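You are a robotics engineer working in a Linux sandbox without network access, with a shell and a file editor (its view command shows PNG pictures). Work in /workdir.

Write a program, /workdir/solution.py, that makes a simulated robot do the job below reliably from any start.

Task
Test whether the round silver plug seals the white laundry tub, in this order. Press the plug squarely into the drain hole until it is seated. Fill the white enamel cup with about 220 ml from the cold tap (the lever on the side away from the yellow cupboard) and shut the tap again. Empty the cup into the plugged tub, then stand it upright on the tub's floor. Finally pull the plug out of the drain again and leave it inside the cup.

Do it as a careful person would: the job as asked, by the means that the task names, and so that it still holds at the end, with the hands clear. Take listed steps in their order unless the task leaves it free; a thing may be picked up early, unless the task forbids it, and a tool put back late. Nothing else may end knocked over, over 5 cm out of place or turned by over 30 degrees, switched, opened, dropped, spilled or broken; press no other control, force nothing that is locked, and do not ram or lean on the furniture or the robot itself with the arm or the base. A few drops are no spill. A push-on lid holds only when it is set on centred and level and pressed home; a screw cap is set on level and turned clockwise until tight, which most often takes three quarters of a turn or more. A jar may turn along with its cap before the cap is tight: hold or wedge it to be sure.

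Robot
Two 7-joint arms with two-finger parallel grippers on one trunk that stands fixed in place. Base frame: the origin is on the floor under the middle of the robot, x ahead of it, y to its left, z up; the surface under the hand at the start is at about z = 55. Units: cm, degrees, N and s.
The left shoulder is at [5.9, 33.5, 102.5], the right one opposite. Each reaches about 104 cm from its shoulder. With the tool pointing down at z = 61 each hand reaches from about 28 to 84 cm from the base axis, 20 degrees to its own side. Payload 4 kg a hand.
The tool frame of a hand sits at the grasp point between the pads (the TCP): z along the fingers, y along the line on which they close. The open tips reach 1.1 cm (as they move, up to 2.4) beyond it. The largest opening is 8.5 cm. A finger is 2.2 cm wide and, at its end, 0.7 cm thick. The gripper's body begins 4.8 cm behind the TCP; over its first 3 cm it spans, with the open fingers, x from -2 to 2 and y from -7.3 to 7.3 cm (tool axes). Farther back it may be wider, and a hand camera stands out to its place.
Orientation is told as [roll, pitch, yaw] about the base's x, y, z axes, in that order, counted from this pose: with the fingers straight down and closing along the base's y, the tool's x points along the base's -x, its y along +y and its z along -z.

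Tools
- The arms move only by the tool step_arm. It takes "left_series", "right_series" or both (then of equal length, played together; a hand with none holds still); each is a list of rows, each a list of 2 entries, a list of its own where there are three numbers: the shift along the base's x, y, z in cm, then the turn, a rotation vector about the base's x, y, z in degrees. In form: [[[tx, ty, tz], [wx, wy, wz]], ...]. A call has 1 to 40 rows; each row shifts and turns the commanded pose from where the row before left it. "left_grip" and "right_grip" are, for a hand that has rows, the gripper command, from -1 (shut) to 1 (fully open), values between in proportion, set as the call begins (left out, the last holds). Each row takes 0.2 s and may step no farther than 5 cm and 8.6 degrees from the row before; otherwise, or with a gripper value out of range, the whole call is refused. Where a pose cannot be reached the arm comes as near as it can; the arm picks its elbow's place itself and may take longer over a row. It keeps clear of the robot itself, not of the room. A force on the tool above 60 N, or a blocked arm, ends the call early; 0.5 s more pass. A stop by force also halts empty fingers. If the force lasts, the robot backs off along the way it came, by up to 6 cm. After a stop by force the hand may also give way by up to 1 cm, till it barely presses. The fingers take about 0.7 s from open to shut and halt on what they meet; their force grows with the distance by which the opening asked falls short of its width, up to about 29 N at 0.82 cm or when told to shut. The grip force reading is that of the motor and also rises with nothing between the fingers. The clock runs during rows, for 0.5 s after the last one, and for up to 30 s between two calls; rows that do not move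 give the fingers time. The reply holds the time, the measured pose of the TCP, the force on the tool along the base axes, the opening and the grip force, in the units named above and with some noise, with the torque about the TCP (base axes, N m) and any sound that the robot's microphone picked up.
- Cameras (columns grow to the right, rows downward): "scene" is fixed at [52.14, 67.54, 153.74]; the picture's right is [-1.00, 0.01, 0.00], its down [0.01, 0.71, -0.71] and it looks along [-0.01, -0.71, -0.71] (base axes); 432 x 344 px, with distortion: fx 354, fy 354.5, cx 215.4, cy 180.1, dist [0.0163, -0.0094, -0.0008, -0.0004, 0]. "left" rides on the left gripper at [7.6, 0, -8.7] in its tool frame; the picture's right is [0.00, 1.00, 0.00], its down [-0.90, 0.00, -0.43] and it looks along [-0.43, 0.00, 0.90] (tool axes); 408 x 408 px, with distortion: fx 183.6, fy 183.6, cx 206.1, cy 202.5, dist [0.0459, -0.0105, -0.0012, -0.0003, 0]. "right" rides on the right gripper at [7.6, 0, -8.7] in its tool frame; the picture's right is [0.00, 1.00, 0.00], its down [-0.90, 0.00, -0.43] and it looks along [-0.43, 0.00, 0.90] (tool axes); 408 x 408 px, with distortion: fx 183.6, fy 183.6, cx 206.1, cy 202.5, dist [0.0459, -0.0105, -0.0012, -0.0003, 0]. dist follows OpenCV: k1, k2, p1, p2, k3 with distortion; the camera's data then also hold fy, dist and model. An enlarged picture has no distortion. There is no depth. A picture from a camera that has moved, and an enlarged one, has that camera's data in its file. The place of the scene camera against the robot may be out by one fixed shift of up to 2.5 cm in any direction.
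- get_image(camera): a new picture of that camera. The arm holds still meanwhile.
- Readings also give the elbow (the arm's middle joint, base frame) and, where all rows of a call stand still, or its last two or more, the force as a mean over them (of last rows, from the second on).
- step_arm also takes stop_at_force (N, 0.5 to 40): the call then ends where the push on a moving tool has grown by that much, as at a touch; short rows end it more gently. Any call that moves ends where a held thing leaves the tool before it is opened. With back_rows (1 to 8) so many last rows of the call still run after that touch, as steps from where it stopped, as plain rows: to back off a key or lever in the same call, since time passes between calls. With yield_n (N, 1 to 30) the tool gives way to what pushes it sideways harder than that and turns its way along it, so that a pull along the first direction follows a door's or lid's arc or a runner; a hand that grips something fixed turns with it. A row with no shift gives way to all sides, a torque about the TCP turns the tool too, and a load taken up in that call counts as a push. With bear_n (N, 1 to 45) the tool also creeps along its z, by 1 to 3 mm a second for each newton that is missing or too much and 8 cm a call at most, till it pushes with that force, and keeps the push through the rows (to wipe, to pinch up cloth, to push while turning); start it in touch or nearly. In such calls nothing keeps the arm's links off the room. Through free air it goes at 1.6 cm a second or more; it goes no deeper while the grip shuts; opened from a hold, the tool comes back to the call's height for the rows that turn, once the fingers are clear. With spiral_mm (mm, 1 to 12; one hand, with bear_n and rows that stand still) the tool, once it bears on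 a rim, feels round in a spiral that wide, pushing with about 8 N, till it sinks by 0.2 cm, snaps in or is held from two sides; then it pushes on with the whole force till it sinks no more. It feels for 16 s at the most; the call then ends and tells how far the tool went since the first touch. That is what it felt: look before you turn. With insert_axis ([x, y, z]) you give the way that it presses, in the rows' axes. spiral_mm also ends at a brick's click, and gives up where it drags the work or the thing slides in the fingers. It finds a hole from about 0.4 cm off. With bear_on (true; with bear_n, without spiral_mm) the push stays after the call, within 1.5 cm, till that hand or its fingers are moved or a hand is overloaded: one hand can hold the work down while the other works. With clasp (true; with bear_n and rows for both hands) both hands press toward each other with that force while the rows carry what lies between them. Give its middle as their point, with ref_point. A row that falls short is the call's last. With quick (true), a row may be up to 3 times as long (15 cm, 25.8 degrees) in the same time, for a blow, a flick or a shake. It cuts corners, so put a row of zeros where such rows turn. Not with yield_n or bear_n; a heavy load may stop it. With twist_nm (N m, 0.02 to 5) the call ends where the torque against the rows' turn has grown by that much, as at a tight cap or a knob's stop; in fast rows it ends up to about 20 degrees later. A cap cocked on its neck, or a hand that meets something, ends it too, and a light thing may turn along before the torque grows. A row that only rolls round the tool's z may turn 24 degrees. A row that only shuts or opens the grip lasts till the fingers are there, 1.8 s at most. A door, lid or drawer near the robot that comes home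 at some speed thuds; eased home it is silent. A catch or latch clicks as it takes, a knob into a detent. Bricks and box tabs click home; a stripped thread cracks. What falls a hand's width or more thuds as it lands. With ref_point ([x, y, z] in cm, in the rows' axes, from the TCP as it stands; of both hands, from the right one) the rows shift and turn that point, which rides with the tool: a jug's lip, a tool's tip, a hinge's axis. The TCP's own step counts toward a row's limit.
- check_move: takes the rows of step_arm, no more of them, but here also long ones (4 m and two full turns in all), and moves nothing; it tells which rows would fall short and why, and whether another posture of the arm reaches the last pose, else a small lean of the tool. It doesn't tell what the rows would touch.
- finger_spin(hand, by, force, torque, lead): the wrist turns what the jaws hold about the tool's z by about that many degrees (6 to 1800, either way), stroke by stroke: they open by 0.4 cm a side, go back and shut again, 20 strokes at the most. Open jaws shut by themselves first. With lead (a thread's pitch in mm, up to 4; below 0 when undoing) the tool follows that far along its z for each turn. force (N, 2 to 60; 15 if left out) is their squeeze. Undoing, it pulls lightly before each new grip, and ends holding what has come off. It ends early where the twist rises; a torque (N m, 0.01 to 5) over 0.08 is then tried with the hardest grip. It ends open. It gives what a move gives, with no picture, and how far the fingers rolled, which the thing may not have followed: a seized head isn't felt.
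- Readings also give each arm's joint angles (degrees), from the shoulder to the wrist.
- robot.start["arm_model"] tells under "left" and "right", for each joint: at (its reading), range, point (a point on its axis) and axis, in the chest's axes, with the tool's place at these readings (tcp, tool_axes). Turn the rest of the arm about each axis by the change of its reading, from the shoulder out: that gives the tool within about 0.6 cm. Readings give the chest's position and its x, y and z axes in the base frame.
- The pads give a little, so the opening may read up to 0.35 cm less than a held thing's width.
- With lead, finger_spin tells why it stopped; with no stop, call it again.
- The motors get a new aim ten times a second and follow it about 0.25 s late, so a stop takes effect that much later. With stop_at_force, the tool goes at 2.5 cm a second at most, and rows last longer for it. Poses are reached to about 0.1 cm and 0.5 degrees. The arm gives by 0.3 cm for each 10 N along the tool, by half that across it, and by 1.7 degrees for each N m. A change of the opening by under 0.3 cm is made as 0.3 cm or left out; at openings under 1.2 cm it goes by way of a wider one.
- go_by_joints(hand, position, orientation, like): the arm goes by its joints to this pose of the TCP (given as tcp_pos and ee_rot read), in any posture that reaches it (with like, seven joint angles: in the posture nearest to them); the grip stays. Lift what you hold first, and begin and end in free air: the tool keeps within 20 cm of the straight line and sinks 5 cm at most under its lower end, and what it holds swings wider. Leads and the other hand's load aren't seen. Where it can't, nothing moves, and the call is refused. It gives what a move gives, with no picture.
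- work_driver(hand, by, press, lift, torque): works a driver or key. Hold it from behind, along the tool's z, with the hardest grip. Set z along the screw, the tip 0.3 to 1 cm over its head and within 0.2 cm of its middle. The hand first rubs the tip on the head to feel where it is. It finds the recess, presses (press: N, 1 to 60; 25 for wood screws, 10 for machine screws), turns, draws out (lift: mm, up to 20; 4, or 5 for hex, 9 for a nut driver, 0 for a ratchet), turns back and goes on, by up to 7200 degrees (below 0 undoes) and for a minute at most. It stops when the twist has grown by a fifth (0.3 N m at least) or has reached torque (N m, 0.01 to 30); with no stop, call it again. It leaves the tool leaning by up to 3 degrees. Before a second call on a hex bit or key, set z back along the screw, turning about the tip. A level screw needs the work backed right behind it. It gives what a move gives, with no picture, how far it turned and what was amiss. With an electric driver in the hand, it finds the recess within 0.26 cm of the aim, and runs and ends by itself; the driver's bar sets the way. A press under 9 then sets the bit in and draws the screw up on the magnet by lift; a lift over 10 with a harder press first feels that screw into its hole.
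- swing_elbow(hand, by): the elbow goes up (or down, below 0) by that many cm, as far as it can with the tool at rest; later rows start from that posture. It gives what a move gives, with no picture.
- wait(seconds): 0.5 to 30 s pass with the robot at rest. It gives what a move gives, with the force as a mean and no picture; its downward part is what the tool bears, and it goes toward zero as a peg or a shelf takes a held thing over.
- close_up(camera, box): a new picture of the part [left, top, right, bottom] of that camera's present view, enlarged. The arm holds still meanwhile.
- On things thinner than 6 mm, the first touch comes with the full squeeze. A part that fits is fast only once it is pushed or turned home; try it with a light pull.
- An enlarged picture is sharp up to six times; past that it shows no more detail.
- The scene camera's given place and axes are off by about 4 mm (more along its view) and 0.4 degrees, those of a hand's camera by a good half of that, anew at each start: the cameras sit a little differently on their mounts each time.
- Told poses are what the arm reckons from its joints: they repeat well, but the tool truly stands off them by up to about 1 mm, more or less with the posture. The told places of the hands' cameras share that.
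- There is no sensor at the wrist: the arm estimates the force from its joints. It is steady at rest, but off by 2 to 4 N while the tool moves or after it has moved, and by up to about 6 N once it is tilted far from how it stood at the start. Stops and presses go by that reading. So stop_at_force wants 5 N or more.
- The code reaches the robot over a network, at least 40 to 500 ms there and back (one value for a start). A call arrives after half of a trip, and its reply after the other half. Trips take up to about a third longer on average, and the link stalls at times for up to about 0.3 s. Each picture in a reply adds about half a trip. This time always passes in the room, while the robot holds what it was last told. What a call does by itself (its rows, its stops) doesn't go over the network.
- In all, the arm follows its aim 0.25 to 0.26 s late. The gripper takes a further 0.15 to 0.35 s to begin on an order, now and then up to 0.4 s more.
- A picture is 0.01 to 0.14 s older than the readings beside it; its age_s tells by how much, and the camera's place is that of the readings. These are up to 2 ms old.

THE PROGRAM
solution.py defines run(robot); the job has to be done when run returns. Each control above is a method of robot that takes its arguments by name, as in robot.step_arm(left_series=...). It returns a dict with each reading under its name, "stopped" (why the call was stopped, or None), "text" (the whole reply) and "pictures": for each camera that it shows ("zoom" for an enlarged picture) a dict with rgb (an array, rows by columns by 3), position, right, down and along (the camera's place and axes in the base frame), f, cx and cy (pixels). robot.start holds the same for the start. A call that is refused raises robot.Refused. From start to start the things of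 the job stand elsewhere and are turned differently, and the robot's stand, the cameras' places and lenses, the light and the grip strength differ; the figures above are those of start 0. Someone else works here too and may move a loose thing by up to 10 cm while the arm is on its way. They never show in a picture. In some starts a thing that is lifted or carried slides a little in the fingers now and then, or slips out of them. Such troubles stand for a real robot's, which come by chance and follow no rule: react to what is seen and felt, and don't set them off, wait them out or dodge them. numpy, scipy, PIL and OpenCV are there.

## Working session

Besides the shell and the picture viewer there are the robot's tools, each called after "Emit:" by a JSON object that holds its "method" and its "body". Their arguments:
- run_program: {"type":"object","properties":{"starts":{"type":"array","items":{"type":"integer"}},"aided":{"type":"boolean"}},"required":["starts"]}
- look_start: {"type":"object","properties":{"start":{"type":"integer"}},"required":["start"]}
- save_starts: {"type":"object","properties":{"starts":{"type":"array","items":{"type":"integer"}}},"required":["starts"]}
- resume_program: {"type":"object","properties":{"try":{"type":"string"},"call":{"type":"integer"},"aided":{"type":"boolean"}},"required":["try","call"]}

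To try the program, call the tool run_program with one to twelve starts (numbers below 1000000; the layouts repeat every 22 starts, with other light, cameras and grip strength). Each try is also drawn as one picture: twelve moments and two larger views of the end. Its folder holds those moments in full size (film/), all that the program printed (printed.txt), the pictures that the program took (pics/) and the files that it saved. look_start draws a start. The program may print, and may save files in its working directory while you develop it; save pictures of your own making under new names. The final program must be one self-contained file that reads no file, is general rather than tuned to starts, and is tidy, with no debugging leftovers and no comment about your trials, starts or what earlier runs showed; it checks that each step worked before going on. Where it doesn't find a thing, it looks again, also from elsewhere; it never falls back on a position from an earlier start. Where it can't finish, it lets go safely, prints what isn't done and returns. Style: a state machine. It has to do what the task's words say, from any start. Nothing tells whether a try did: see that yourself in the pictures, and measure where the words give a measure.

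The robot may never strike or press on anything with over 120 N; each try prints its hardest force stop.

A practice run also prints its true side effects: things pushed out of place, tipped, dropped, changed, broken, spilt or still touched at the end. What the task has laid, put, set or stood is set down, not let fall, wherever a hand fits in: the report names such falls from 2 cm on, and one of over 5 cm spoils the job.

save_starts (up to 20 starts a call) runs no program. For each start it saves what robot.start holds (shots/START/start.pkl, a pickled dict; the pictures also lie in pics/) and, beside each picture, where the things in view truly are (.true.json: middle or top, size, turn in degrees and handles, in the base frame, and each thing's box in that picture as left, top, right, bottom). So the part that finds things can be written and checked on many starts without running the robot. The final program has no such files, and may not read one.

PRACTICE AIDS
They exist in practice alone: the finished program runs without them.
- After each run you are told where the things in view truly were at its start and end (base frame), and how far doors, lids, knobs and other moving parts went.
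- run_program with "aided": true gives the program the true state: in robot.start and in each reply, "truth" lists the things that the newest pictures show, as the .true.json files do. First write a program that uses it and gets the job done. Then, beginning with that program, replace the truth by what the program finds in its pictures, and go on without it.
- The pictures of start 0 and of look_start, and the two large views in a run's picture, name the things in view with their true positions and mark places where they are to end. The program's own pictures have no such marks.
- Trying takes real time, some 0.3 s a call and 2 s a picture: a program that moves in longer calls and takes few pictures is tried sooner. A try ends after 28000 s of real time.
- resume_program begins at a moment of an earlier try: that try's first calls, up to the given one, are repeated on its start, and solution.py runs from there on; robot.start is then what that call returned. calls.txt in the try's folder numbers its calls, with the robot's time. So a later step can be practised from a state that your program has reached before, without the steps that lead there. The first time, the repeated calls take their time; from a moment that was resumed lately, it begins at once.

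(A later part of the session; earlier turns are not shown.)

Emit:
{"method": "run_program", "body": {"starts": [16,6,10,21], "aided": true}}

```text
start 16: the program ran to its end; ended at 363 s after 158 calls; force stops 0; side effects: none; picture: runs/019_start16/film.png
truly, at the start (base frame, cm): plug middle [77.0, 14.4, 87.3], turned -135.0 degrees; laundry tub plug hole top [64.6, -6.2, 55.0], turned -45.0 degrees; mixing cup middle [69.4, -26.7, 59.0], turned 82.0 degrees; laundry tub middle [66.8, -3.9, 43.0], turned -45.0 degrees; laundry tub inside top [62.4, -8.3, 55.0], turned -45.0 degrees
truly, at the end (base frame, cm): plug middle [53.6, -9.5, 56.7], turned -128.0 degrees; laundry tub plug hole top [64.6, -6.2, 55.0], turned -45.0 degrees; mixing cup middle [52.2, -10.2, 59.0], turned -142.0 degrees; laundry tub middle [66.8, -3.9, 43.0], turned -45.0 degrees; laundry tub inside top [62.4, -8.3, 55.0], turned -45.0 degrees
truly, parts that move: tap spout turns from 0 (shut) to 60 (open) degrees: 0 at the start, 0 to 0 on the way, 0 at the end; hot tap turns from 0 (shut) to 85 (open) degrees: 0 at the start, 0 to 0 on the way, 0 at the end; cold tap turns from 0 (shut) to 85 (open) degrees: -0 at the start, -0 to 8 on the way, 0 at the end
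.2    2.89  41.84 180.  ] q [ 33.  67.  33.  87.  68. -45. -61.]
  cup [ 9.23 -0.14 55.  ] 76.0 0 guess [ 9.23 -0.14 55.  ]
   #122 t271 r [ 8.64 -3.79 62.77] F [ 2.5  1.5 -2.1] w 2.99   
   #123 t273 r [ 8.65 -3.78 62.8 ] F [ 3.3  0.7 -1.2] w 0.99   
   #124 t275 r [ 8.72 -3.84 67.14] F [ 1.3  0.6 -6.5] w 0.92   
   #125 t279 r [ 4.29 11.35 70.94] F [ 1.1  0.1 -6.9] w 0.92   
   #126 t288 r [ 4.33 11.58 70.99] F [ 0.7  0.6 -3.7] w 0.92   
   #127 t294 r [ 4.32 11.65 70.97] F [ 0.4 -0.2 -3. ] w 0.92   
  tipped {'name': 'mixing cup', 'centre': [63.1, 10.5, 71.9], 'size': [11.8, 8.6, 8.0], 'yaw': 24.0, 'tilt': 113, 'foot_top_z': [65.5, 78.3], 'handles': [[68.5, 11.8, 70.6]], 'n': 129}
   #130 t306 r [ 4.31 11.48 71.04] F [ 1.5 -1.9 -4.8] w 0.92   
   #131 t307 r [ 4.36 11.47 71.03] F [ 0.6 -0.4 -2.6] w 0.92   
   #132 t309 r [-6.59  5.28 67.02] F [ 1.   0.1 -2.2] w 0.87   
   #133 t311 r [-6.51  5.34 64.22] F [ 0.4 -0.9 -3.9] w 0.87   
   #134 t312 r [-6.46  5.42 63.47] F [ 0.5 -1.1 -2.1] w 0.92 {'stop_at_force': 6} stopped in row 6 (right hand): the force on the tool changed by as much as  
   #135 t314 r [-6.47  5.42 63.44] F [ 0.5 -1.2 -1. ] w 3.04   
   #136 t315 r [-6.52  5.43 64.97] F [-0.9 -1.2 -1. ] w 3.04   
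   #137 t317 r [-6.27  2.62 71.69] F [-0.1 -0.1 -2.8] w 3.04   
  cup [-9.94  5.67 55.  ] -187.0 0 guess [-10.26   5.61  55.  ]
STATE stow_plug 316.6
  located plug [-0.14 -0.   55.  ] cup [-9.94  5.67 55.  ] -187.0
   #139 t320 r [-6.27  2.68 71.64] F [ 0.4 -0.6 -2.6] w 3.84   
  engage right #141 cpu 1.9 key [ -0.18   0.    59.1   -4.83   1.06 180.  ] q [  43.   72.   46.   62.  130.  -63. -138.]
  plug [-0.14 -0.   55.  ] 0 142
   #143 t330 r [-0.12 -0.05 59.18] F [ 1.9 -0.9 -0.9] w 3.84   
   #144 t331 r [-0.13 -0.05 59.12] F [ 1.1 -0.6 -1.5] w 2.07   
   #145 t334 r [-0.17  0.08 68.74] F [ 0.7 -0.  -2.9] w 2.07   
   #146 t336 r [-9.96  5.67 68.54] F [ 1.9  0.6 -3.1] w 2.07   
  held [-9.97  5.59 64.4 ] [-9.99  5.71 64.42] 0
  cup [-9.94  5.67 55.  ] -187.0 0 guess [-9.94  5.67 55.  ]
   #149 t338 r [-9.94  5.76 68.57] F [ 1.8  0.8 -2.4] w 2.07   
   #150 t342 r [-9.87  5.77 60.88] F [ 0.8  1.9 -0.5] w 2.07 {'stop_at_force': 6} stopped in row 21 (right hand): the force on the tool changed by as much as 
drop 1.0597602142728164
   #151 t344 r [-9.91  5.69 60.94] F [2.  1.1 1.4] w 2.99   
   #152 t347 r [-10.     5.71  72.92] F [ 1.1  0.1 -0.5] w 3.04   
  cup [-10.01   5.74  55.  ] -187.0 0 guess [-9.94  5.67 55.  ]
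STATE clear_hands 347.1

start 6: the program ran to its end; ended at 350 s after 141 calls; force stops 0; side effects: none; picture: runs/019_start6/film.png
truly, at the start (base frame, cm): plug middle [78.0, 19.0, 87.3], turned 169.0 degrees; laundry tub plug hole top [64.6, -6.2, 55.0], turned -45.0 degrees; mixing cup middle [49.5, -14.1, 59.0], turned 145.0 degrees; laundry tub middle [66.8, -3.9, 43.0], turned -45.0 degrees; laundry tub inside top [62.4, -8.3, 55.0], turned -45.0 degrees
truly, at the end (base frame, cm): plug middle [58.0, 3.8, 56.7], turned -162.0 degrees; laundry tub plug hole top [64.6, -6.2, 55.0], turned -45.0 degrees; mixing cup middle [58.0, 5.4, 59.0], turned 92.0 degrees; laundry tub middle [66.8, -3.9, 43.0], turned -45.0 degrees; laundry tub inside top [62.4, -8.3, 55.0], turned -45.0 degrees
truly, parts that move: tap spout turns from 0 (shut) to 60 (open) degrees: 0 at the start, 0 to 0 on the way, -0 at the end; hot tap turns from 0 (shut) to 85 (open) degrees: 0 at the start, 0 to 0 on the way, 0 at the end; cold tap turns from 0 (shut) to 85 (open) degrees: -0 at the start, -0 to 10.6 on the way, 0.1 at the end
#104 cpu 4.6 key [  6.71   2.69  67.18  31.19  43.53 180.  ] q [ 17.  66.  13.  79. -84.  50. 130.]
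  cup [ 9.18 -0.08 55.  ] 21.0 0 guess [ 9.18 -0.08 55.  ]
   #106 t259 r [ 6.63  2.67 62.74] F [ 1.7 -1.7  0. ] w 3.05   
   #107 t261 r [ 6.7   2.64 62.87] F [ 0.7 -2.   2.5] w 1.03   
   #108 t263 r [ 6.61  2.82 66.95] F [ 1.1 -2.4 -4.9] w 0.96   
   #109 t266 r [ 5.9   9.9  76.29] F [ 2.5 -2.3 -6.3] w 0.96   
   #110 t275 r [ 5.88  9.89 76.24] F [ 1.6 -2.8 -3.1] w 0.96   
   #111 t282 r [ 5.9   9.96 76.19] F [ 2.6 -1.8 -1.9] w 0.96   
  tipped {'name': 'mixing cup', 'centre': [57.4, 9.2, 76.0], 'size': [11.8, 8.6, 8.0], 'yaw': 131.0, 'tilt': 112, 'foot_top_z': [68.1, 84.0], 'handles': [[55.6, 10.2, 70.6]], 'n': 113}
   #114 t294 r [ 5.81 10.01 76.28] F [ 0.4 -2.  -2.1] w 0.96   
   #115 t296 r [ 5.78 10.04 76.29] F [ 0.5 -0.9 -3.3] w 0.96   
   #116 t298 r [-1.08 13.22 67.09] F [ 1.2 -3.  -1.4] w 0.96   
   #117 t300 r [-1.   13.31 64.21] F [ 0.9 -2.6 -2. ] w 0.96   
   #118 t302 r [-0.98 13.3  63.42] F [ 1.7 -2.8 -1. ] w 0.96 {'stop_at_force': 6} stopped in row 6 (right hand): the force on the tool changed by as much as  
   #119 t304 r [-1.09 13.32 63.39] F [ 1.9 -2.9 -0.4] w 3.05   
   #120 t305 r [-1.   13.29 64.91] F [ 0.7 -2.5 -1.4] w 3.05   
   #121 t307 r [-2.58 10.97 71.51] F [ 1.3 -2.3 -0.5] w 3.05   
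  cup [ 2.37 11.77 55.  ] 47.0 0 guess [ 2.39 11.96 55.  ]
STATE stow_plug 306.7
  located plug [ 0.  0. 55.] cup [ 2.37 11.77 55.  ] 47.0
   #123 t311 r [-2.57 10.97 71.52] F [ 1.2 -2.5 -0.4] w 3.84   
  engage right #125 cpu 2.1 key [ -0.07  -0.05  59.1   39.09   2.56 180.  ] q [ 32.  67.  22.  62. -27.  55.  77.]
  plug [ 0.  0. 55.] 0 126
   #127 t320 r [-0.09 -0.05 59.11] F [-0.9 -2.2  0.3] w 3.84   
   #128 t322 r [-0.11 -0.06 59.13] F [-0.8 -2.1  0.9] w 2.09   
   #129 t324 r [-0.11 -0.08 68.57] F [-0.6 -0.7 -2.1] w 2.09   
   #130 t328 r [ 2.35 11.8  68.57] F [-1.  -1.6 -1.1] w 2.09   
  held [ 2.4  11.74 64.4 ] [ 2.47 11.83 64.44] 1
  cup [ 2.37 11.77 55.  ] 47.0 0 guess [ 2.37 11.77 55.  ]
   #133 t330 r [ 2.32 11.64 68.69] F [-1.2 -0.6 -1.2] w 2.09   
   #134 t335 r [ 2.41 11.62 60.93] F [-0.3 -0.4 -0.3] w 2.09 {'stop_at_force': 6} stopped in row 22 (right hand): the force on the tool changed by as much as 
drop 1.1000876007991736
   #135 t337 r [ 2.31 11.66 61.03] F [ 0.3 -0.7  0.4] w 3.0   
   #136 t340 r [ 2.33 11.72 72.85] F [-1.  -1.4 -1.3] w 3.0   
  cup [ 2.44 11.7  55.  ] 47.0 0 guess [ 2.37 11.77 55.  ]
STATE clear_hands 340.3

start 10: the program ran to its end; ended at 369 s after 146 calls; force stops 0; side effects: none; picture: runs/019_start10/film.png
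truly, at the start (base frame, cm): plug middle [78.0, 21.0, 87.3], turned -47.0 degrees; laundry tub plug hole top [71.6, -6.2, 55.0], turned -45.0 degrees; mixing cup middle [66.3, -28.2, 59.0], turned 74.0 degrees; laundry tub middle [73.9, -3.9, 43.0], turned -45.0 degrees; laundry tub inside top [69.5, -8.3, 55.0], turned -45.0 degrees
truly, at the end (base frame, cm): plug middle [71.7, -6.2, 56.3], turned -52.0 degrees; laundry tub plug hole top [71.6, -6.2, 55.0], turned -45.0 degrees; mixing cup middle [83.5, -16.0, 59.0], turned 74.0 degrees; laundry tub middle [73.9, -3.9, 43.0], turned -45.0 degrees; cold tap middle [95.4, 8.6, 93.1], turned to 0.0 degrees (shut 0.0, open 85.0); hot tap middle [86.4, 17.6, 93.1], turned to 0.0 degrees (shut 0.0, open 85.0)
truly, parts that move: hot tap turns from 0 (shut) to 85 (open) degrees: 0 at the start, 0 to 0 on the way, 0 at the end; tap spout turns from 0 (shut) to 60 (open) degrees: 0 at the start, 0 to 0 on the way, 0 at the end; cold tap turns from 0 (shut) to 85 (open) degrees: -0 at the start, -0 to 7.7 on the way, 0 at the end
ate 3.4 [25.56 -7.33 97.32] [ 3.46 -2.62 -2.  ]
   #113 t276 r [26.23 -7.31 97.48] F [-7.1 -1.2 -0.2] w 1.47   
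   #114 t279 r [26.45 -7.32 97.48] F [-16.4   3.5  -2.2] w 1.47 {'bear_n': 16, 'insert_axis': [0.7071067811865475, 0.7071067811865476, 0.0]}  
final 224.58303402717348
final 224.58303402717348
   #118 t285 r [26.47 -7.33 97.5 ] F [-0.2  0.6 -2.1] w 4.0   
   #119 t288 r [18.84 -7.76 98.49] F [ 0.8  0.7 -0.8] w 4.0   
STATE empty_cup 288.1
  located plug [ 0.07 -0.07 55.  ] cup [ 9.44  0.05 55.  ] 81.0
   #122 t299 r [18.85 -7.75 98.47] F [-0.4  2.4 -1.8] w 2.99   
  engage right #128 cpu 3.6 key [  6.44  -2.14  67.2  -43.49  41.62 180.  ] q [  2.  86. -67.  77. 125.  64. -94.]
  cup [ 9.44  0.05 55.  ] 81.0 0 guess [ 9.44  0.05 55.  ]
   #130 t322 r [ 6.4  -2.18 62.69] F [-1.1 -0.4  0. ] w 2.99   
   #131 t324 r [ 6.44 -2.16 62.77] F [0.1 0.2 4.2] w 1.03   
   #132 t326 r [ 6.38 -2.15 67.13] F [ 0.4 -0.5 -6.1] w 0.92   
   #133 t328 r [ 5.86 -8.94 72.62] F [-2.2  1.8 -5. ] w 0.92   
   #134 t337 r [ 5.76 -8.99 72.77] F [-0.6  0.4 -3.6] w 0.87   
   #135 t344 r [ 5.73 -9.03 72.74] F [-0.3  2.  -1.3] w 0.87   
  tipped {'name': 'mixing cup', 'centre': [85.2, -13.7, 74.8], 'size': [11.8, 8.6, 8.0], 'yaw': -108.0, 'tilt': 110, 'foot_top_z': [66.8, 82.8], 'handles': [[82.8, -18.0, 77.7]], 'n': 137}
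   #138 t356 r [ 5.74 -8.94 72.74] F [-0.4  2.1 -1.9] w 0.85   
   #139 t358 r [ 5.74 -8.98 72.71] F [-0.4  1.4 -1.7] w 0.85   
   #140 t360 r [ -3.44 -14.99  67.11] F [-1.   0.6 -0.2] w 0.85   
   #141 t362 r [ -3.51 -15.05  64.15] F [-2.1  1.3  0.1] w 0.85   
   #142 t364 r [ -3.33 -15.15  63.66] F [-2.5  1.3  0.3] w 0.85 {'stop_at_force': 6} stopped in row 6 (right hand): the force on the tool changed by as much as  
   #143 t366 r [ -3.44 -15.09  63.66] F [-1.4  1.   0.3] w 3.04   
   #144 t367 r [ -3.46 -15.09  65.16] F [-1.  1. -2.] w 3.04   
   #145 t369 r [ -3.65 -12.39  71.71] F [-1.9  1.3  0.6] w 3.04   
  cup [  0.09 -16.12  55.  ] 29.0 0 guess [  0.19 -15.61  55.  ]
STATE stow_plug 368.8
  located plug [ 0.07 -0.07 55.  ] cup [  0.09 -16.12  55.  ] 29.0
stow_plug: no free way was found
STATE stow_plug 368.8
  located plug [ 0.07 -0.07 55.  ] cup [  0.09 -16.12  55.  ] 29.0
stow_plug: no free way was found
STATE stow_plug 368.8
  located plug [ 0.07 -0.07 55.  ] cup [  0.09 -16.12  55.  ] 29.0
stow_plug: no free way was found
STATE stow_plug 368.8
  located plug [ 0.07 -0.07 55.  ] cup [  0.09 -16.12  55.  ] 29.0
stow_plug: no free way was found

start 21: the program ran to its end; ended at 57 s after 31 calls; force stops 0; side effects: none; picture: runs/019_start21/film.png
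truly, at the start (base frame, cm): plug middle [37.6, 65.5, 87.3], turned -99.0 degrees; laundry tub plug hole top [55.0, 41.3, 55.0], turned 0.0 degrees; mixing cup middle [46.9, 38.6, 59.0], turned -76.0 degrees; laundry tub middle [55.0, 44.4, 43.0], turned 0.0 degrees; laundry tub inside top [55.0, 38.3, 55.0], turned 0.0 degrees; tap spout middle [55.0, 60.7, 113.0], turned to 0.0 degrees (shut 0.0, open 60.0); hot tap middle [48.7, 68.5, 93.1], turned to 0.0 degrees (shut 0.0, open 85.0)
truly, at the end (base frame, cm): plug middle [54.1, 41.1, 56.3], turned -99.0 degrees; laundry tub plug hole top [55.0, 41.3, 55.0], turned 0.0 degrees; mixing cup middle [46.7, 38.1, 59.0], turned -90.0 degrees; laundry tub middle [55.0, 44.4, 43.0], turned 0.0 degrees; laundry tub inside top [55.0, 38.3, 55.0], turned 0.0 degrees; hot tap middle [48.7, 68.5, 93.1], turned to 0.0 degrees (shut 0.0, open 85.0); cold tap middle [61.4, 68.5, 93.1], turned to -0.0 degrees (shut 0.0, open 85.0)
truly, parts that move: tap spout turns from 0 (shut) to 60 (open) degrees: 0 at the start, 0 to 0 on the way, 0 at the end; hot tap turns from 0 (shut) to 85 (open) degrees: 0 at the start, 0 to 0 on the way, 0 at the end; cold tap turns from 0 (shut) to 85 (open) degrees: -0 at the start, -0 to -0 on the way, -0 at the end
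STATE survey 0.0
STATE place_plug 0.0
   #4 t8 l [  0.76  20.58 120.63] F [-0.5  0.6  0.4] w 1.48   
  engage left #6 cpu 0.8 key [ -7.63   2.87 100.11 -40.33   6.18 121.95] q [  -3.   21.   -7.   90.    8.   66. -114.]
  engage left #8 cpu 0.2 key [   5.52   10.75  107.48   11.23   40.36 -179.67] q [   8.   18.    0.   93.   38.   86. -118.]
  located plug [24.2 17.4 86. ] cup [-1.15  8.49 55.  ] -166.0
   #10 t21 l [  5.48  10.74 107.52] F [-0.1  1.9  3.9] w 3.81   
  engage left #15 cpu 3.8 key [ 24.07  17.65  89.78 -62.99  10.11 180.  ] q [-100.   32.  -78.   99.   35.   66.  -12.]
  plug [24.2 17.4 86. ] 0 16
   #17 t34 l [24.01 17.62 89.71] F [0.8 0.4 2.3] w 3.81   
   #18 t36 l [24.02 17.63 89.74] F [1.3 0.5 2.5] w 2.07   
   #19 t37 l [24.11 17.63 90.71] F [0.1 1.3 0.6] w 2.07   
   #20 t40 l [21.54 22.6  92.17] F [0.6 0.5 1.4] w 2.07   
   #21 t43 l [10.19  9.26 92.17] F [1.5 1.3 1.1] w 2.07   
   #22 t46 l [ 5.1   7.44 75.04] F [0.2 0.5 2. ] w 2.07   
   #23 t48 l [-0.15  0.14 64.71] F [1.1 0.8 2.2] w 2.04   
  held [-0.2  0.2 59.3] [-0.03 -0.13 60.97] 26
   #25 t50 l [ 0.1   0.01 61.79] F [0.5 0.5 1.1] w 2.04   
   #26 t51 l [ 0.09  0.1  60.31] F [0.9 0.5 2.1] w 2.04   
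   #27 t52 l [ 0.09  0.03 59.89] F [-0.3  0.8  3.6] w 2.01 {'stop_at_force': 6} stopped in row 3 (left hand): the force on the tool changed by as much as w 
   #28 t54 l [ 0.08  0.15 59.9 ] F [0.6 0.4 3.4] w 3.76   
   #29 t55 l [ 0.07  0.08 61.4 ] F [1.  0.5 0.6] w 3.76   
   #30 t56 l [-0.22  2.03 69.63] F [0.6 0.2 0.6] w 3.76   
  plug [-0.2  0.9 55. ] 0 31
STATE place_plug 56.4
  located plug [-0.2  0.9 55. ] cup [-1.15  8.49 55.  ] -166.0
place_plug: no free way was found
STATE place_plug 56.4
  located plug [-0.2  0.9 55. ] cup [-1.15  8.49 55.  ] -166.0
place_plug: no free way was found
STATE place_plug 56.4
  located plug [-0.2  0.9 55. ] cup [-1.15  8.49 55.  ] -166.0
place_plug: no free way was found
STATE place_plug 56.4
  located plug [-0.2  0.9 55. ] cup [-1.15  8.49 55.  ] -166.0
place_plug: no free way was found
STATE place_plug 56.4
  located plug [-0.2  0.9 55. ] cup [-1.15  8.49 55.  ] -166.0
place_plug: no free way was found
STATE place_plug 56.4
  located plug [-0.2  0.9 55. ] cup [-1.15  8.49 55.  ] -166.0
place_plug: no free way was found
```

```bash
cd /workdir; for s in 16 6 10 21; do ls -l --time-style=full-iso runs/019_start$s/*.pkl | awk '{print $7,$9}' | cut -c1-8,19- | sed -n '1p;$p'; done; for s in 16 6 10; do echo == $s; grep -v '^   #\|located' runs/019_start$s/printed.txt | head -48 | cut -c1-130; grep bear_n runs/019_start$s/printed.txt | cut -c1-110; done
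```

```text
06:42:28 runs/019_start16/006_floor.pkl
06:55:20 runs/019_start16/153_cup.pkl
06:42:30 runs/019_start6/006_floor.pkl
06:57:03 runs/019_start6/137_cup.pkl
06:42:36 runs/019_start10/008_floor.pkl
06:54:47 runs/019_start10/146_cup.pkl
06:42:26 runs/019_start21/007_floor.pkl
06:43:41 runs/019_start21/031_plug.pkl
== 16
STATE survey 0.0
STATE place_plug 0.0
  engage right #5 cpu 0.8 key [ -9.48   3.82 101.63 -35.79   9.41  71.63] q [29. 27.  4. 78.  0. 67. 92.]
  engage right #7 cpu 0.4 key [  6.12  11.71 109.69   3.58  38.43 131.77] q [ 32.  25.   1.  77. -18.  42.  76.]
  engage left #14 cpu 3.6 key [ 22.67   6.13  89.61 -26.48  27.83 180.  ] q [ 10.  44. -33.  64.  49.  66. -67.]
  plug [23.33  5.8  86.  ] 0 15
place_plug: the fingers missed the plug
STATE place_plug 40.4
  engage left #21 cpu 4.1 key [ 22.68   6.18  89.61 -30.13  28.01 180.  ] q [  9.  43. -34.  66.  48.  62. -64.]
  plug [26.73 10.89 86.  ] 0 22
place_plug: the plug is not where it was
STATE place_plug 47.0
  engage left #28 cpu 5.9 key [ 26.38  11.39  89.68 -55.5   22.42   0.  ] q [ 35.  41.  50.  72. 140. -60.  26.]
  plug [26.73 10.89 86.  ] 0 29
  held [ 0.07 -0.07 60.9 ] [ 0.2  -0.03 61.01] 0
  plug [-0.14 -0.   55.  ] 0 44
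STATE place_plug 90.7
STATE press_plug 90.7
  engage right #55 cpu 1.3 key [  -0.14   -0.     60.09 -113.4     0.      0.  ] q [25. 67.  2. 58. -2. 55. 88.]
  plug [-0.14 -0.   55.  ] 0 56
  plug [-0.14 -0.   55.  ] 0 62
STATE place_cup 121.5
  engage right #65 cpu 2.1 key [-15.77 -17.18  67.21 250.04  23.31 180.  ] q [ 27.  59.  18.  82.  12.  38. -92.]
  cup [-12.38 -18.85  55.  ] 37.0 0 guess [-12.38 -18.85  55.  ]
  cup [ 9.23 -0.14 55.  ] 76.0 0 guess [ 9.4  0.  55. ]
STATE place_cup 155.5
STATE fill_cup 155.5
  engage right #81 cpu 0.6 key [ 26.16  -7.36  97.66   9.    81.31 180.  ] q [ 24.  63.  33.  71.  50. -67. -57.]
  engage left #84 cpu 0.3 key [  9.43  17.55  91.92 -98.32  31.78  82.11] q [  1.  30. -12. 102. -33.  29. -28.]
  cup [ 9.23 -0.14 55.  ] 76.0 0 guess [ 9.23 -0.14 55.  ]
lever 7.2 volume 0 rate 0.0 [25.39 -7.34 97.49] [3.39 0.28 0.7 ]
lever 7.9 volume 29 rate 3.1 [25.29 -7.36 97.46] [2.12 0.57 0.6 ]
lever 7.9 volume 60 rate 3.6 [25.28 -7.36 97.46] [1.56 0.71 0.1 ]
lever 7.9 volume 88 rate 3.3 [25.27 -7.35 97.46] [1.7  0.85 0.1 ]
lever 7.9 volume 119 rate 3.6 [25.26 -7.36 97.45] [1.84 0.42 0.5 ]
lever 7.9 volume 153 rate 3.8 [25.26 -7.35 97.45] [1.34 0.49 0.5 ]
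lever 7.9 volume 186 rate 3.9 [25.26 -7.35 97.45] [0.78 0.92 0.3 ]
lever 7.9 volume 203 rate 3.5 [25.26 -7.35 97.45] [1.13 0.85 0.2 ]
lever 7.9 volume 213 rate 3.7 [25.26 -7.35 97.45] [0.78 0.78 0.1 ]
final 217.41549038800835
final 217.41549038800835
STATE empty_cup 255.2
  engage right #120 cpu 4.0 key [  8.74  -3.82  67.2    2.89  41.84 180.  ] q [ 33.  67.  33.  87.  68. -45. -61.]
  cup [ 9.23 -0.14 55.  ] 76.0 0 guess [ 9.23 -0.14 55.  ]
  tipped {'name': 'mixing cup', 'centre': [63.1, 10.5, 71.9], 'size': [11.8, 8.6, 8.0], 'yaw': 24.0, 'tilt': 113, 'foot_top_z': [6
  cup [-9.94  5.67 55.  ] -187.0 0 guess [-10.26   5.61  55.  ]
STATE stow_plug 316.6
  engage right #141 cpu 1.9 key [ -0.18   0.    59.1   -4.83   1.06 180.  ] q [  43.   72.   46.   62.  130.  -63. -138.]
   #59 t119 r [-0.23  0.04 60.04] F [-4.2  1.1 34.9] w 0.0 {'bear_n': 35, 'insert_axis': [0.0, 0.0, -1.0], 'yi
   #110 t248 r [26.22 -7.35 97.64] F [-17.7   5.4   0.6] w 1.47 {'bear_n': 16, 'insert_axis': [0.7071067811865
== 6
STATE survey 0.0
STATE place_plug 0.0
  engage right #5 cpu 0.8 key [ -9.48   3.82 101.63 -35.79   9.41  71.63] q [ 19.  27. -11.  78.   9.  67.  86.]
  engage right #7 cpu 0.3 key [  6.12  11.71 109.69   3.58  38.43 131.77] q [ 22.  26. -15.  76.  -5.  41.  67.]
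  engage left #17 cpu 2.2 key [ 27.06   9.17  89.55 -73.78  32.33   0.  ] q [ -30.   52.  -71.   80. -124.  -50.  -14.]
  plug [27.29  8.34 86.  ] 0 18
  held [ 0.42  0.28 61.1 ] [ 0.44  0.25 61.05] 0
  plug [ 0.  0. 55.] 0 33
STATE place_plug 70.9
STATE press_plug 70.9
  engage right #42 cpu 1.2 key [ -0.    -0.    60.09  85.76   0.   180.  ] q [ 24.  67.  -1.  58.   1.  55. 106.]
  plug [ 0.  0. 55.] 0 43
  plug [ 0.  0. 55.] 0 49
STATE place_cup 105.8
  engage right #51 cpu 3.4 key [-12.2    3.17  67.19  90.28  20.39 180.  ] q [  3.  60. -18.  77.  -2.  55. 124.]
  cup [-15.99   3.52  55.  ] 100.0 0 guess [-15.99   3.52  55.  ]
  cup [ 9.18 -0.08 55.  ] 21.0 0 guess [ 9.4  0.  55. ]
STATE place_cup 136.7
STATE fill_cup 136.7
  engage right #67 cpu 0.6 key [ 26.04  -7.38  97.69   8.84  81.02 180.  ] q [  12.   59.    6.   71. -118.   54.  133.]
  engage left #70 cpu 0.2 key [  10.43   17.41   94.09 -101.14   29.24   89.9 ] q [ -4.  30. -19.  96. -19.  35. -31.]
  cup [ 9.18 -0.08 55.  ] 21.0 0 guess [ 9.18 -0.08 55.  ]
lever 7.2 volume 0 rate 0.0 [25.17 -7.36 97.43] [ 5.52 -2.69  2.  ]
lever 7.9 volume 26 rate 2.6 [25.07 -7.37 97.41] [ 4.1 -2.4  0.3]
lever 7.9 volume 55 rate 3.1 [25.07 -7.36 97.37] [ 4.1  -1.84 -0.4 ]
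lever 7.9 volume 91 rate 3.9 [25.07 -7.35 97.37] [ 4.53 -0.99 -0.5 ]
lever 7.9 volume 131 rate 4.3 [25.07 -7.35 97.37] [ 4.38 -1.41 -0.5 ]
lever 7.9 volume 167 rate 3.9 [25.07 -7.35 97.37] [ 4.45 -1.34 -0.4 ]
lever 7.9 volume 208 rate 4.8 [25.07 -7.34 97.37] [ 4.53 -0.57 -0.5 ]
lever 7.9 volume 215 rate 4.0 [25.07 -7.34 97.37] [ 4.53 -1.27 -0.5 ]
final 222.19385281411846
final 222.19385281411846
STATE empty_cup 239.8
  engage right #104 cpu 4.6 key [  6.71   2.69  67.18  31.19  43.53 180.  ] q [ 17.  66.  13.  79. -84.  50. 130.]
  cup [ 9.18 -0.08 55.  ] 21.0 0 guess [ 9.18 -0.08 55.  ]
  tipped {'name': 'mixing cup', 'centre': [57.4, 9.2, 76.0], 'size': [11.8, 8.6, 8.0], 'yaw': 131.0, 'tilt': 112, 'foot_top_z': [6
  cup [ 2.37 11.77 55.  ] 47.0 0 guess [ 2.39 11.96 55.  ]
STATE stow_plug 306.7
  engage right #125 cpu 2.1 key [ -0.07  -0.05  59.1   39.09   2.56 180.  ] q [ 32.  67.  22.  62. -27.  55.  77.]
  plug [ 0.  0. 55.] 0 126
  held [ 2.4  11.74 64.4 ] [ 2.47 11.83 64.44] 1
  cup [ 2.37 11.77 55.  ] 47.0 0 guess [ 2.37 11.77 55.  ]
drop 1.1000876007991736
  cup [ 2.44 11.7  55.  ] 47.0 0 guess [ 2.37 11.77 55.  ]
STATE clear_hands 340.3
   #46 t102 r [-0.08  0.06 60.04] F [-4.7  1.6 34.5] w 0.0 {'bear_n': 35, 'insert_axis': [0.0, 0.0, -1.0], 'yi
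   #94 t231 r [26.3  -7.35 97.6 ] F [-16.2   2.9  -0.6] w 1.44 {'bear_n': 16, 'insert_axis': [0.70710678118654
== 10
STATE survey 0.0
STATE place_plug 0.0
  engage left #7 cpu 0.8 key [ -4.94  12.    99.8  -84.34  14.71 115.88] q [ 34.  36.   4.  66.  -5.  63. -54.]
  engage left #9 cpu 0.3 key [  13.08   19.64  108.11  -17.85   26.44 -177.34] q [ 29.  32.   9.  62.  16.  69. -50.]
  engage left #12 cpu 3.9 key [ 23.36  15.2   89.67 -50.91  23.18 180.  ] q [12. 37.  4. 67. -0. 53. -4.]
  plug [23.76 14.71 86.  ] 0 13
  held [-0.14 -0.   60.9 ] [-0.06 -0.02 61.02] 1
  plug [ 0.07 -0.07 55.  ] 0 28
STATE place_plug 63.0
STATE press_plug 63.0
  engage right #37 cpu 1.0 key [  0.02  -0.06  60.09 -13.1    1.25 180.  ] q [ 25.  76.  11.  35. -12.  68.  14.]
  plug [ 0.07 -0.07 55.  ] 0 38
  plug [ 0.07 -0.07 55.  ] 0 44
STATE place_cup 94.5
  engage right #46 cpu 1.5 key [-21.34  -8.84  67.19 195.21  20.6    0.  ] q [19. 67. 11. 57.  5. 71. 45.]
  cup [-20.7  -12.58  55.  ] 29.0 0 guess [-20.7  -12.58  55.  ]
place_cup: the fingers missed the cup's wall
STATE place_cup 110.4
  engage right #54 cpu 1.4 key [ -17.51  -14.58   67.24 -129.69   28.08  180.  ] q [  28.   71.   26.   55.    3.   62. -104.]
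  cup [-17.62  -3.34  55.  ] 27.0 0 guess [-20.7  -12.58  55.  ]
place_cup: the cup is not where it was
STATE place_cup 123.0
  engage left #64 cpu 2.8 key [-19.     0.2   67.18 206.65  19.64   0.  ] q [  33.   75.  -11.   39.  -10.   61. -103.]
  cup [-17.62  -3.34  55.  ] 27.0 0 guess [-17.62  -3.34  55.  ]
  cup [ 9.44  0.05 55.  ] 81.0 0 guess [ 9.4  0.  55. ]
STATE place_cup 168.9
STATE fill_cup 168.9
  engage right #85 cpu 0.6 key [26.39 -7.26 97.58  4.03 84.37  0.  ] q [  16.   68.   17.   57. -128.   53.  -53.]
  engage left #89 cpu 0.3 key [  6.42  18.24  92.55 -87.14  33.17  68.61] q [ -1.  33. -22.  98.  -9.  21. -75.]
  cup [ 9.44  0.05 55.  ] 81.0 0 guess [ 9.44  0.05 55.  ]
lever 7.2 volume 17 rate 2.9 [25.57 -7.33 97.4 ] [ 4.38 -2.26 -1.7 ]
lever 7.2 volume 43 rate 2.9 [25.56 -7.32 97.38] [ 3.82 -2.26 -2.  ]
lever 7.2 volume 72 rate 3.1 [25.56 -7.32 97.36] [ 3.82 -2.83 -1.5 ]
lever 7.2 volume 103 rate 3.4 [25.57 -7.34 97.35] [ 3.11 -2.4  -1.4 ]
lever 7.2 volume 134 rate 3.4 [25.56 -7.33 97.34] [ 3.61 -2.62 -1.7 ]
lever 7.2 volume 165 rate 3.3 [25.56 -7.33 97.33] [ 2.55 -1.84 -2.2 ]
lever 7.2 volume 198 rate 3.6 [25.56 -7.33 97.32] [ 2.76 -2.33 -1.7 ]
lever 7.2 volume 210 rate 3.1 [25.56 -7.33 97.32] [ 2.55 -1.84 -2.2 ]
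lever 7.2 volume 217 rate 3.4 [25.56 -7.33 97.32] [ 3.46 -2.62 -2.  ]
final 224.58303402717348
final 224.58303402717348
STATE empty_cup 288.1
  engage right #128 cpu 3.6 key [  6.44  -2.14  67.2  -43.49  41.62 180.  ] q [  2.  86. -67.  77. 125.  64. -94.]
  cup [ 9.44  0.05 55.  ] 81.0 0 guess [ 9.44  0.05 55.  ]
  tipped {'name': 'mixing cup', 'centre': [85.2, -13.7, 74.8], 'size': [11.8, 8.6, 8.0], 'yaw': -108.0, 'tilt': 110, 'foot_top_z':
  cup [  0.09 -16.12  55.  ] 29.0 0 guess [  0.19 -15.61  55.  ]
STATE stow_plug 368.8
stow_plug: no free way was found
   #41 t91 r [ 0.04 -0.12 60.07] F [-4.7  1.5 33.6] w 0.0 {'bear_n': 35, 'insert_axis': [0.0, 0.0, -1.0], 'yie
   #114 t279 r [26.45 -7.32 97.48] F [-16.4   3.5  -2.2] w 1.47 {'bear_n': 16, 'insert_axis': [0.7071067811865
```

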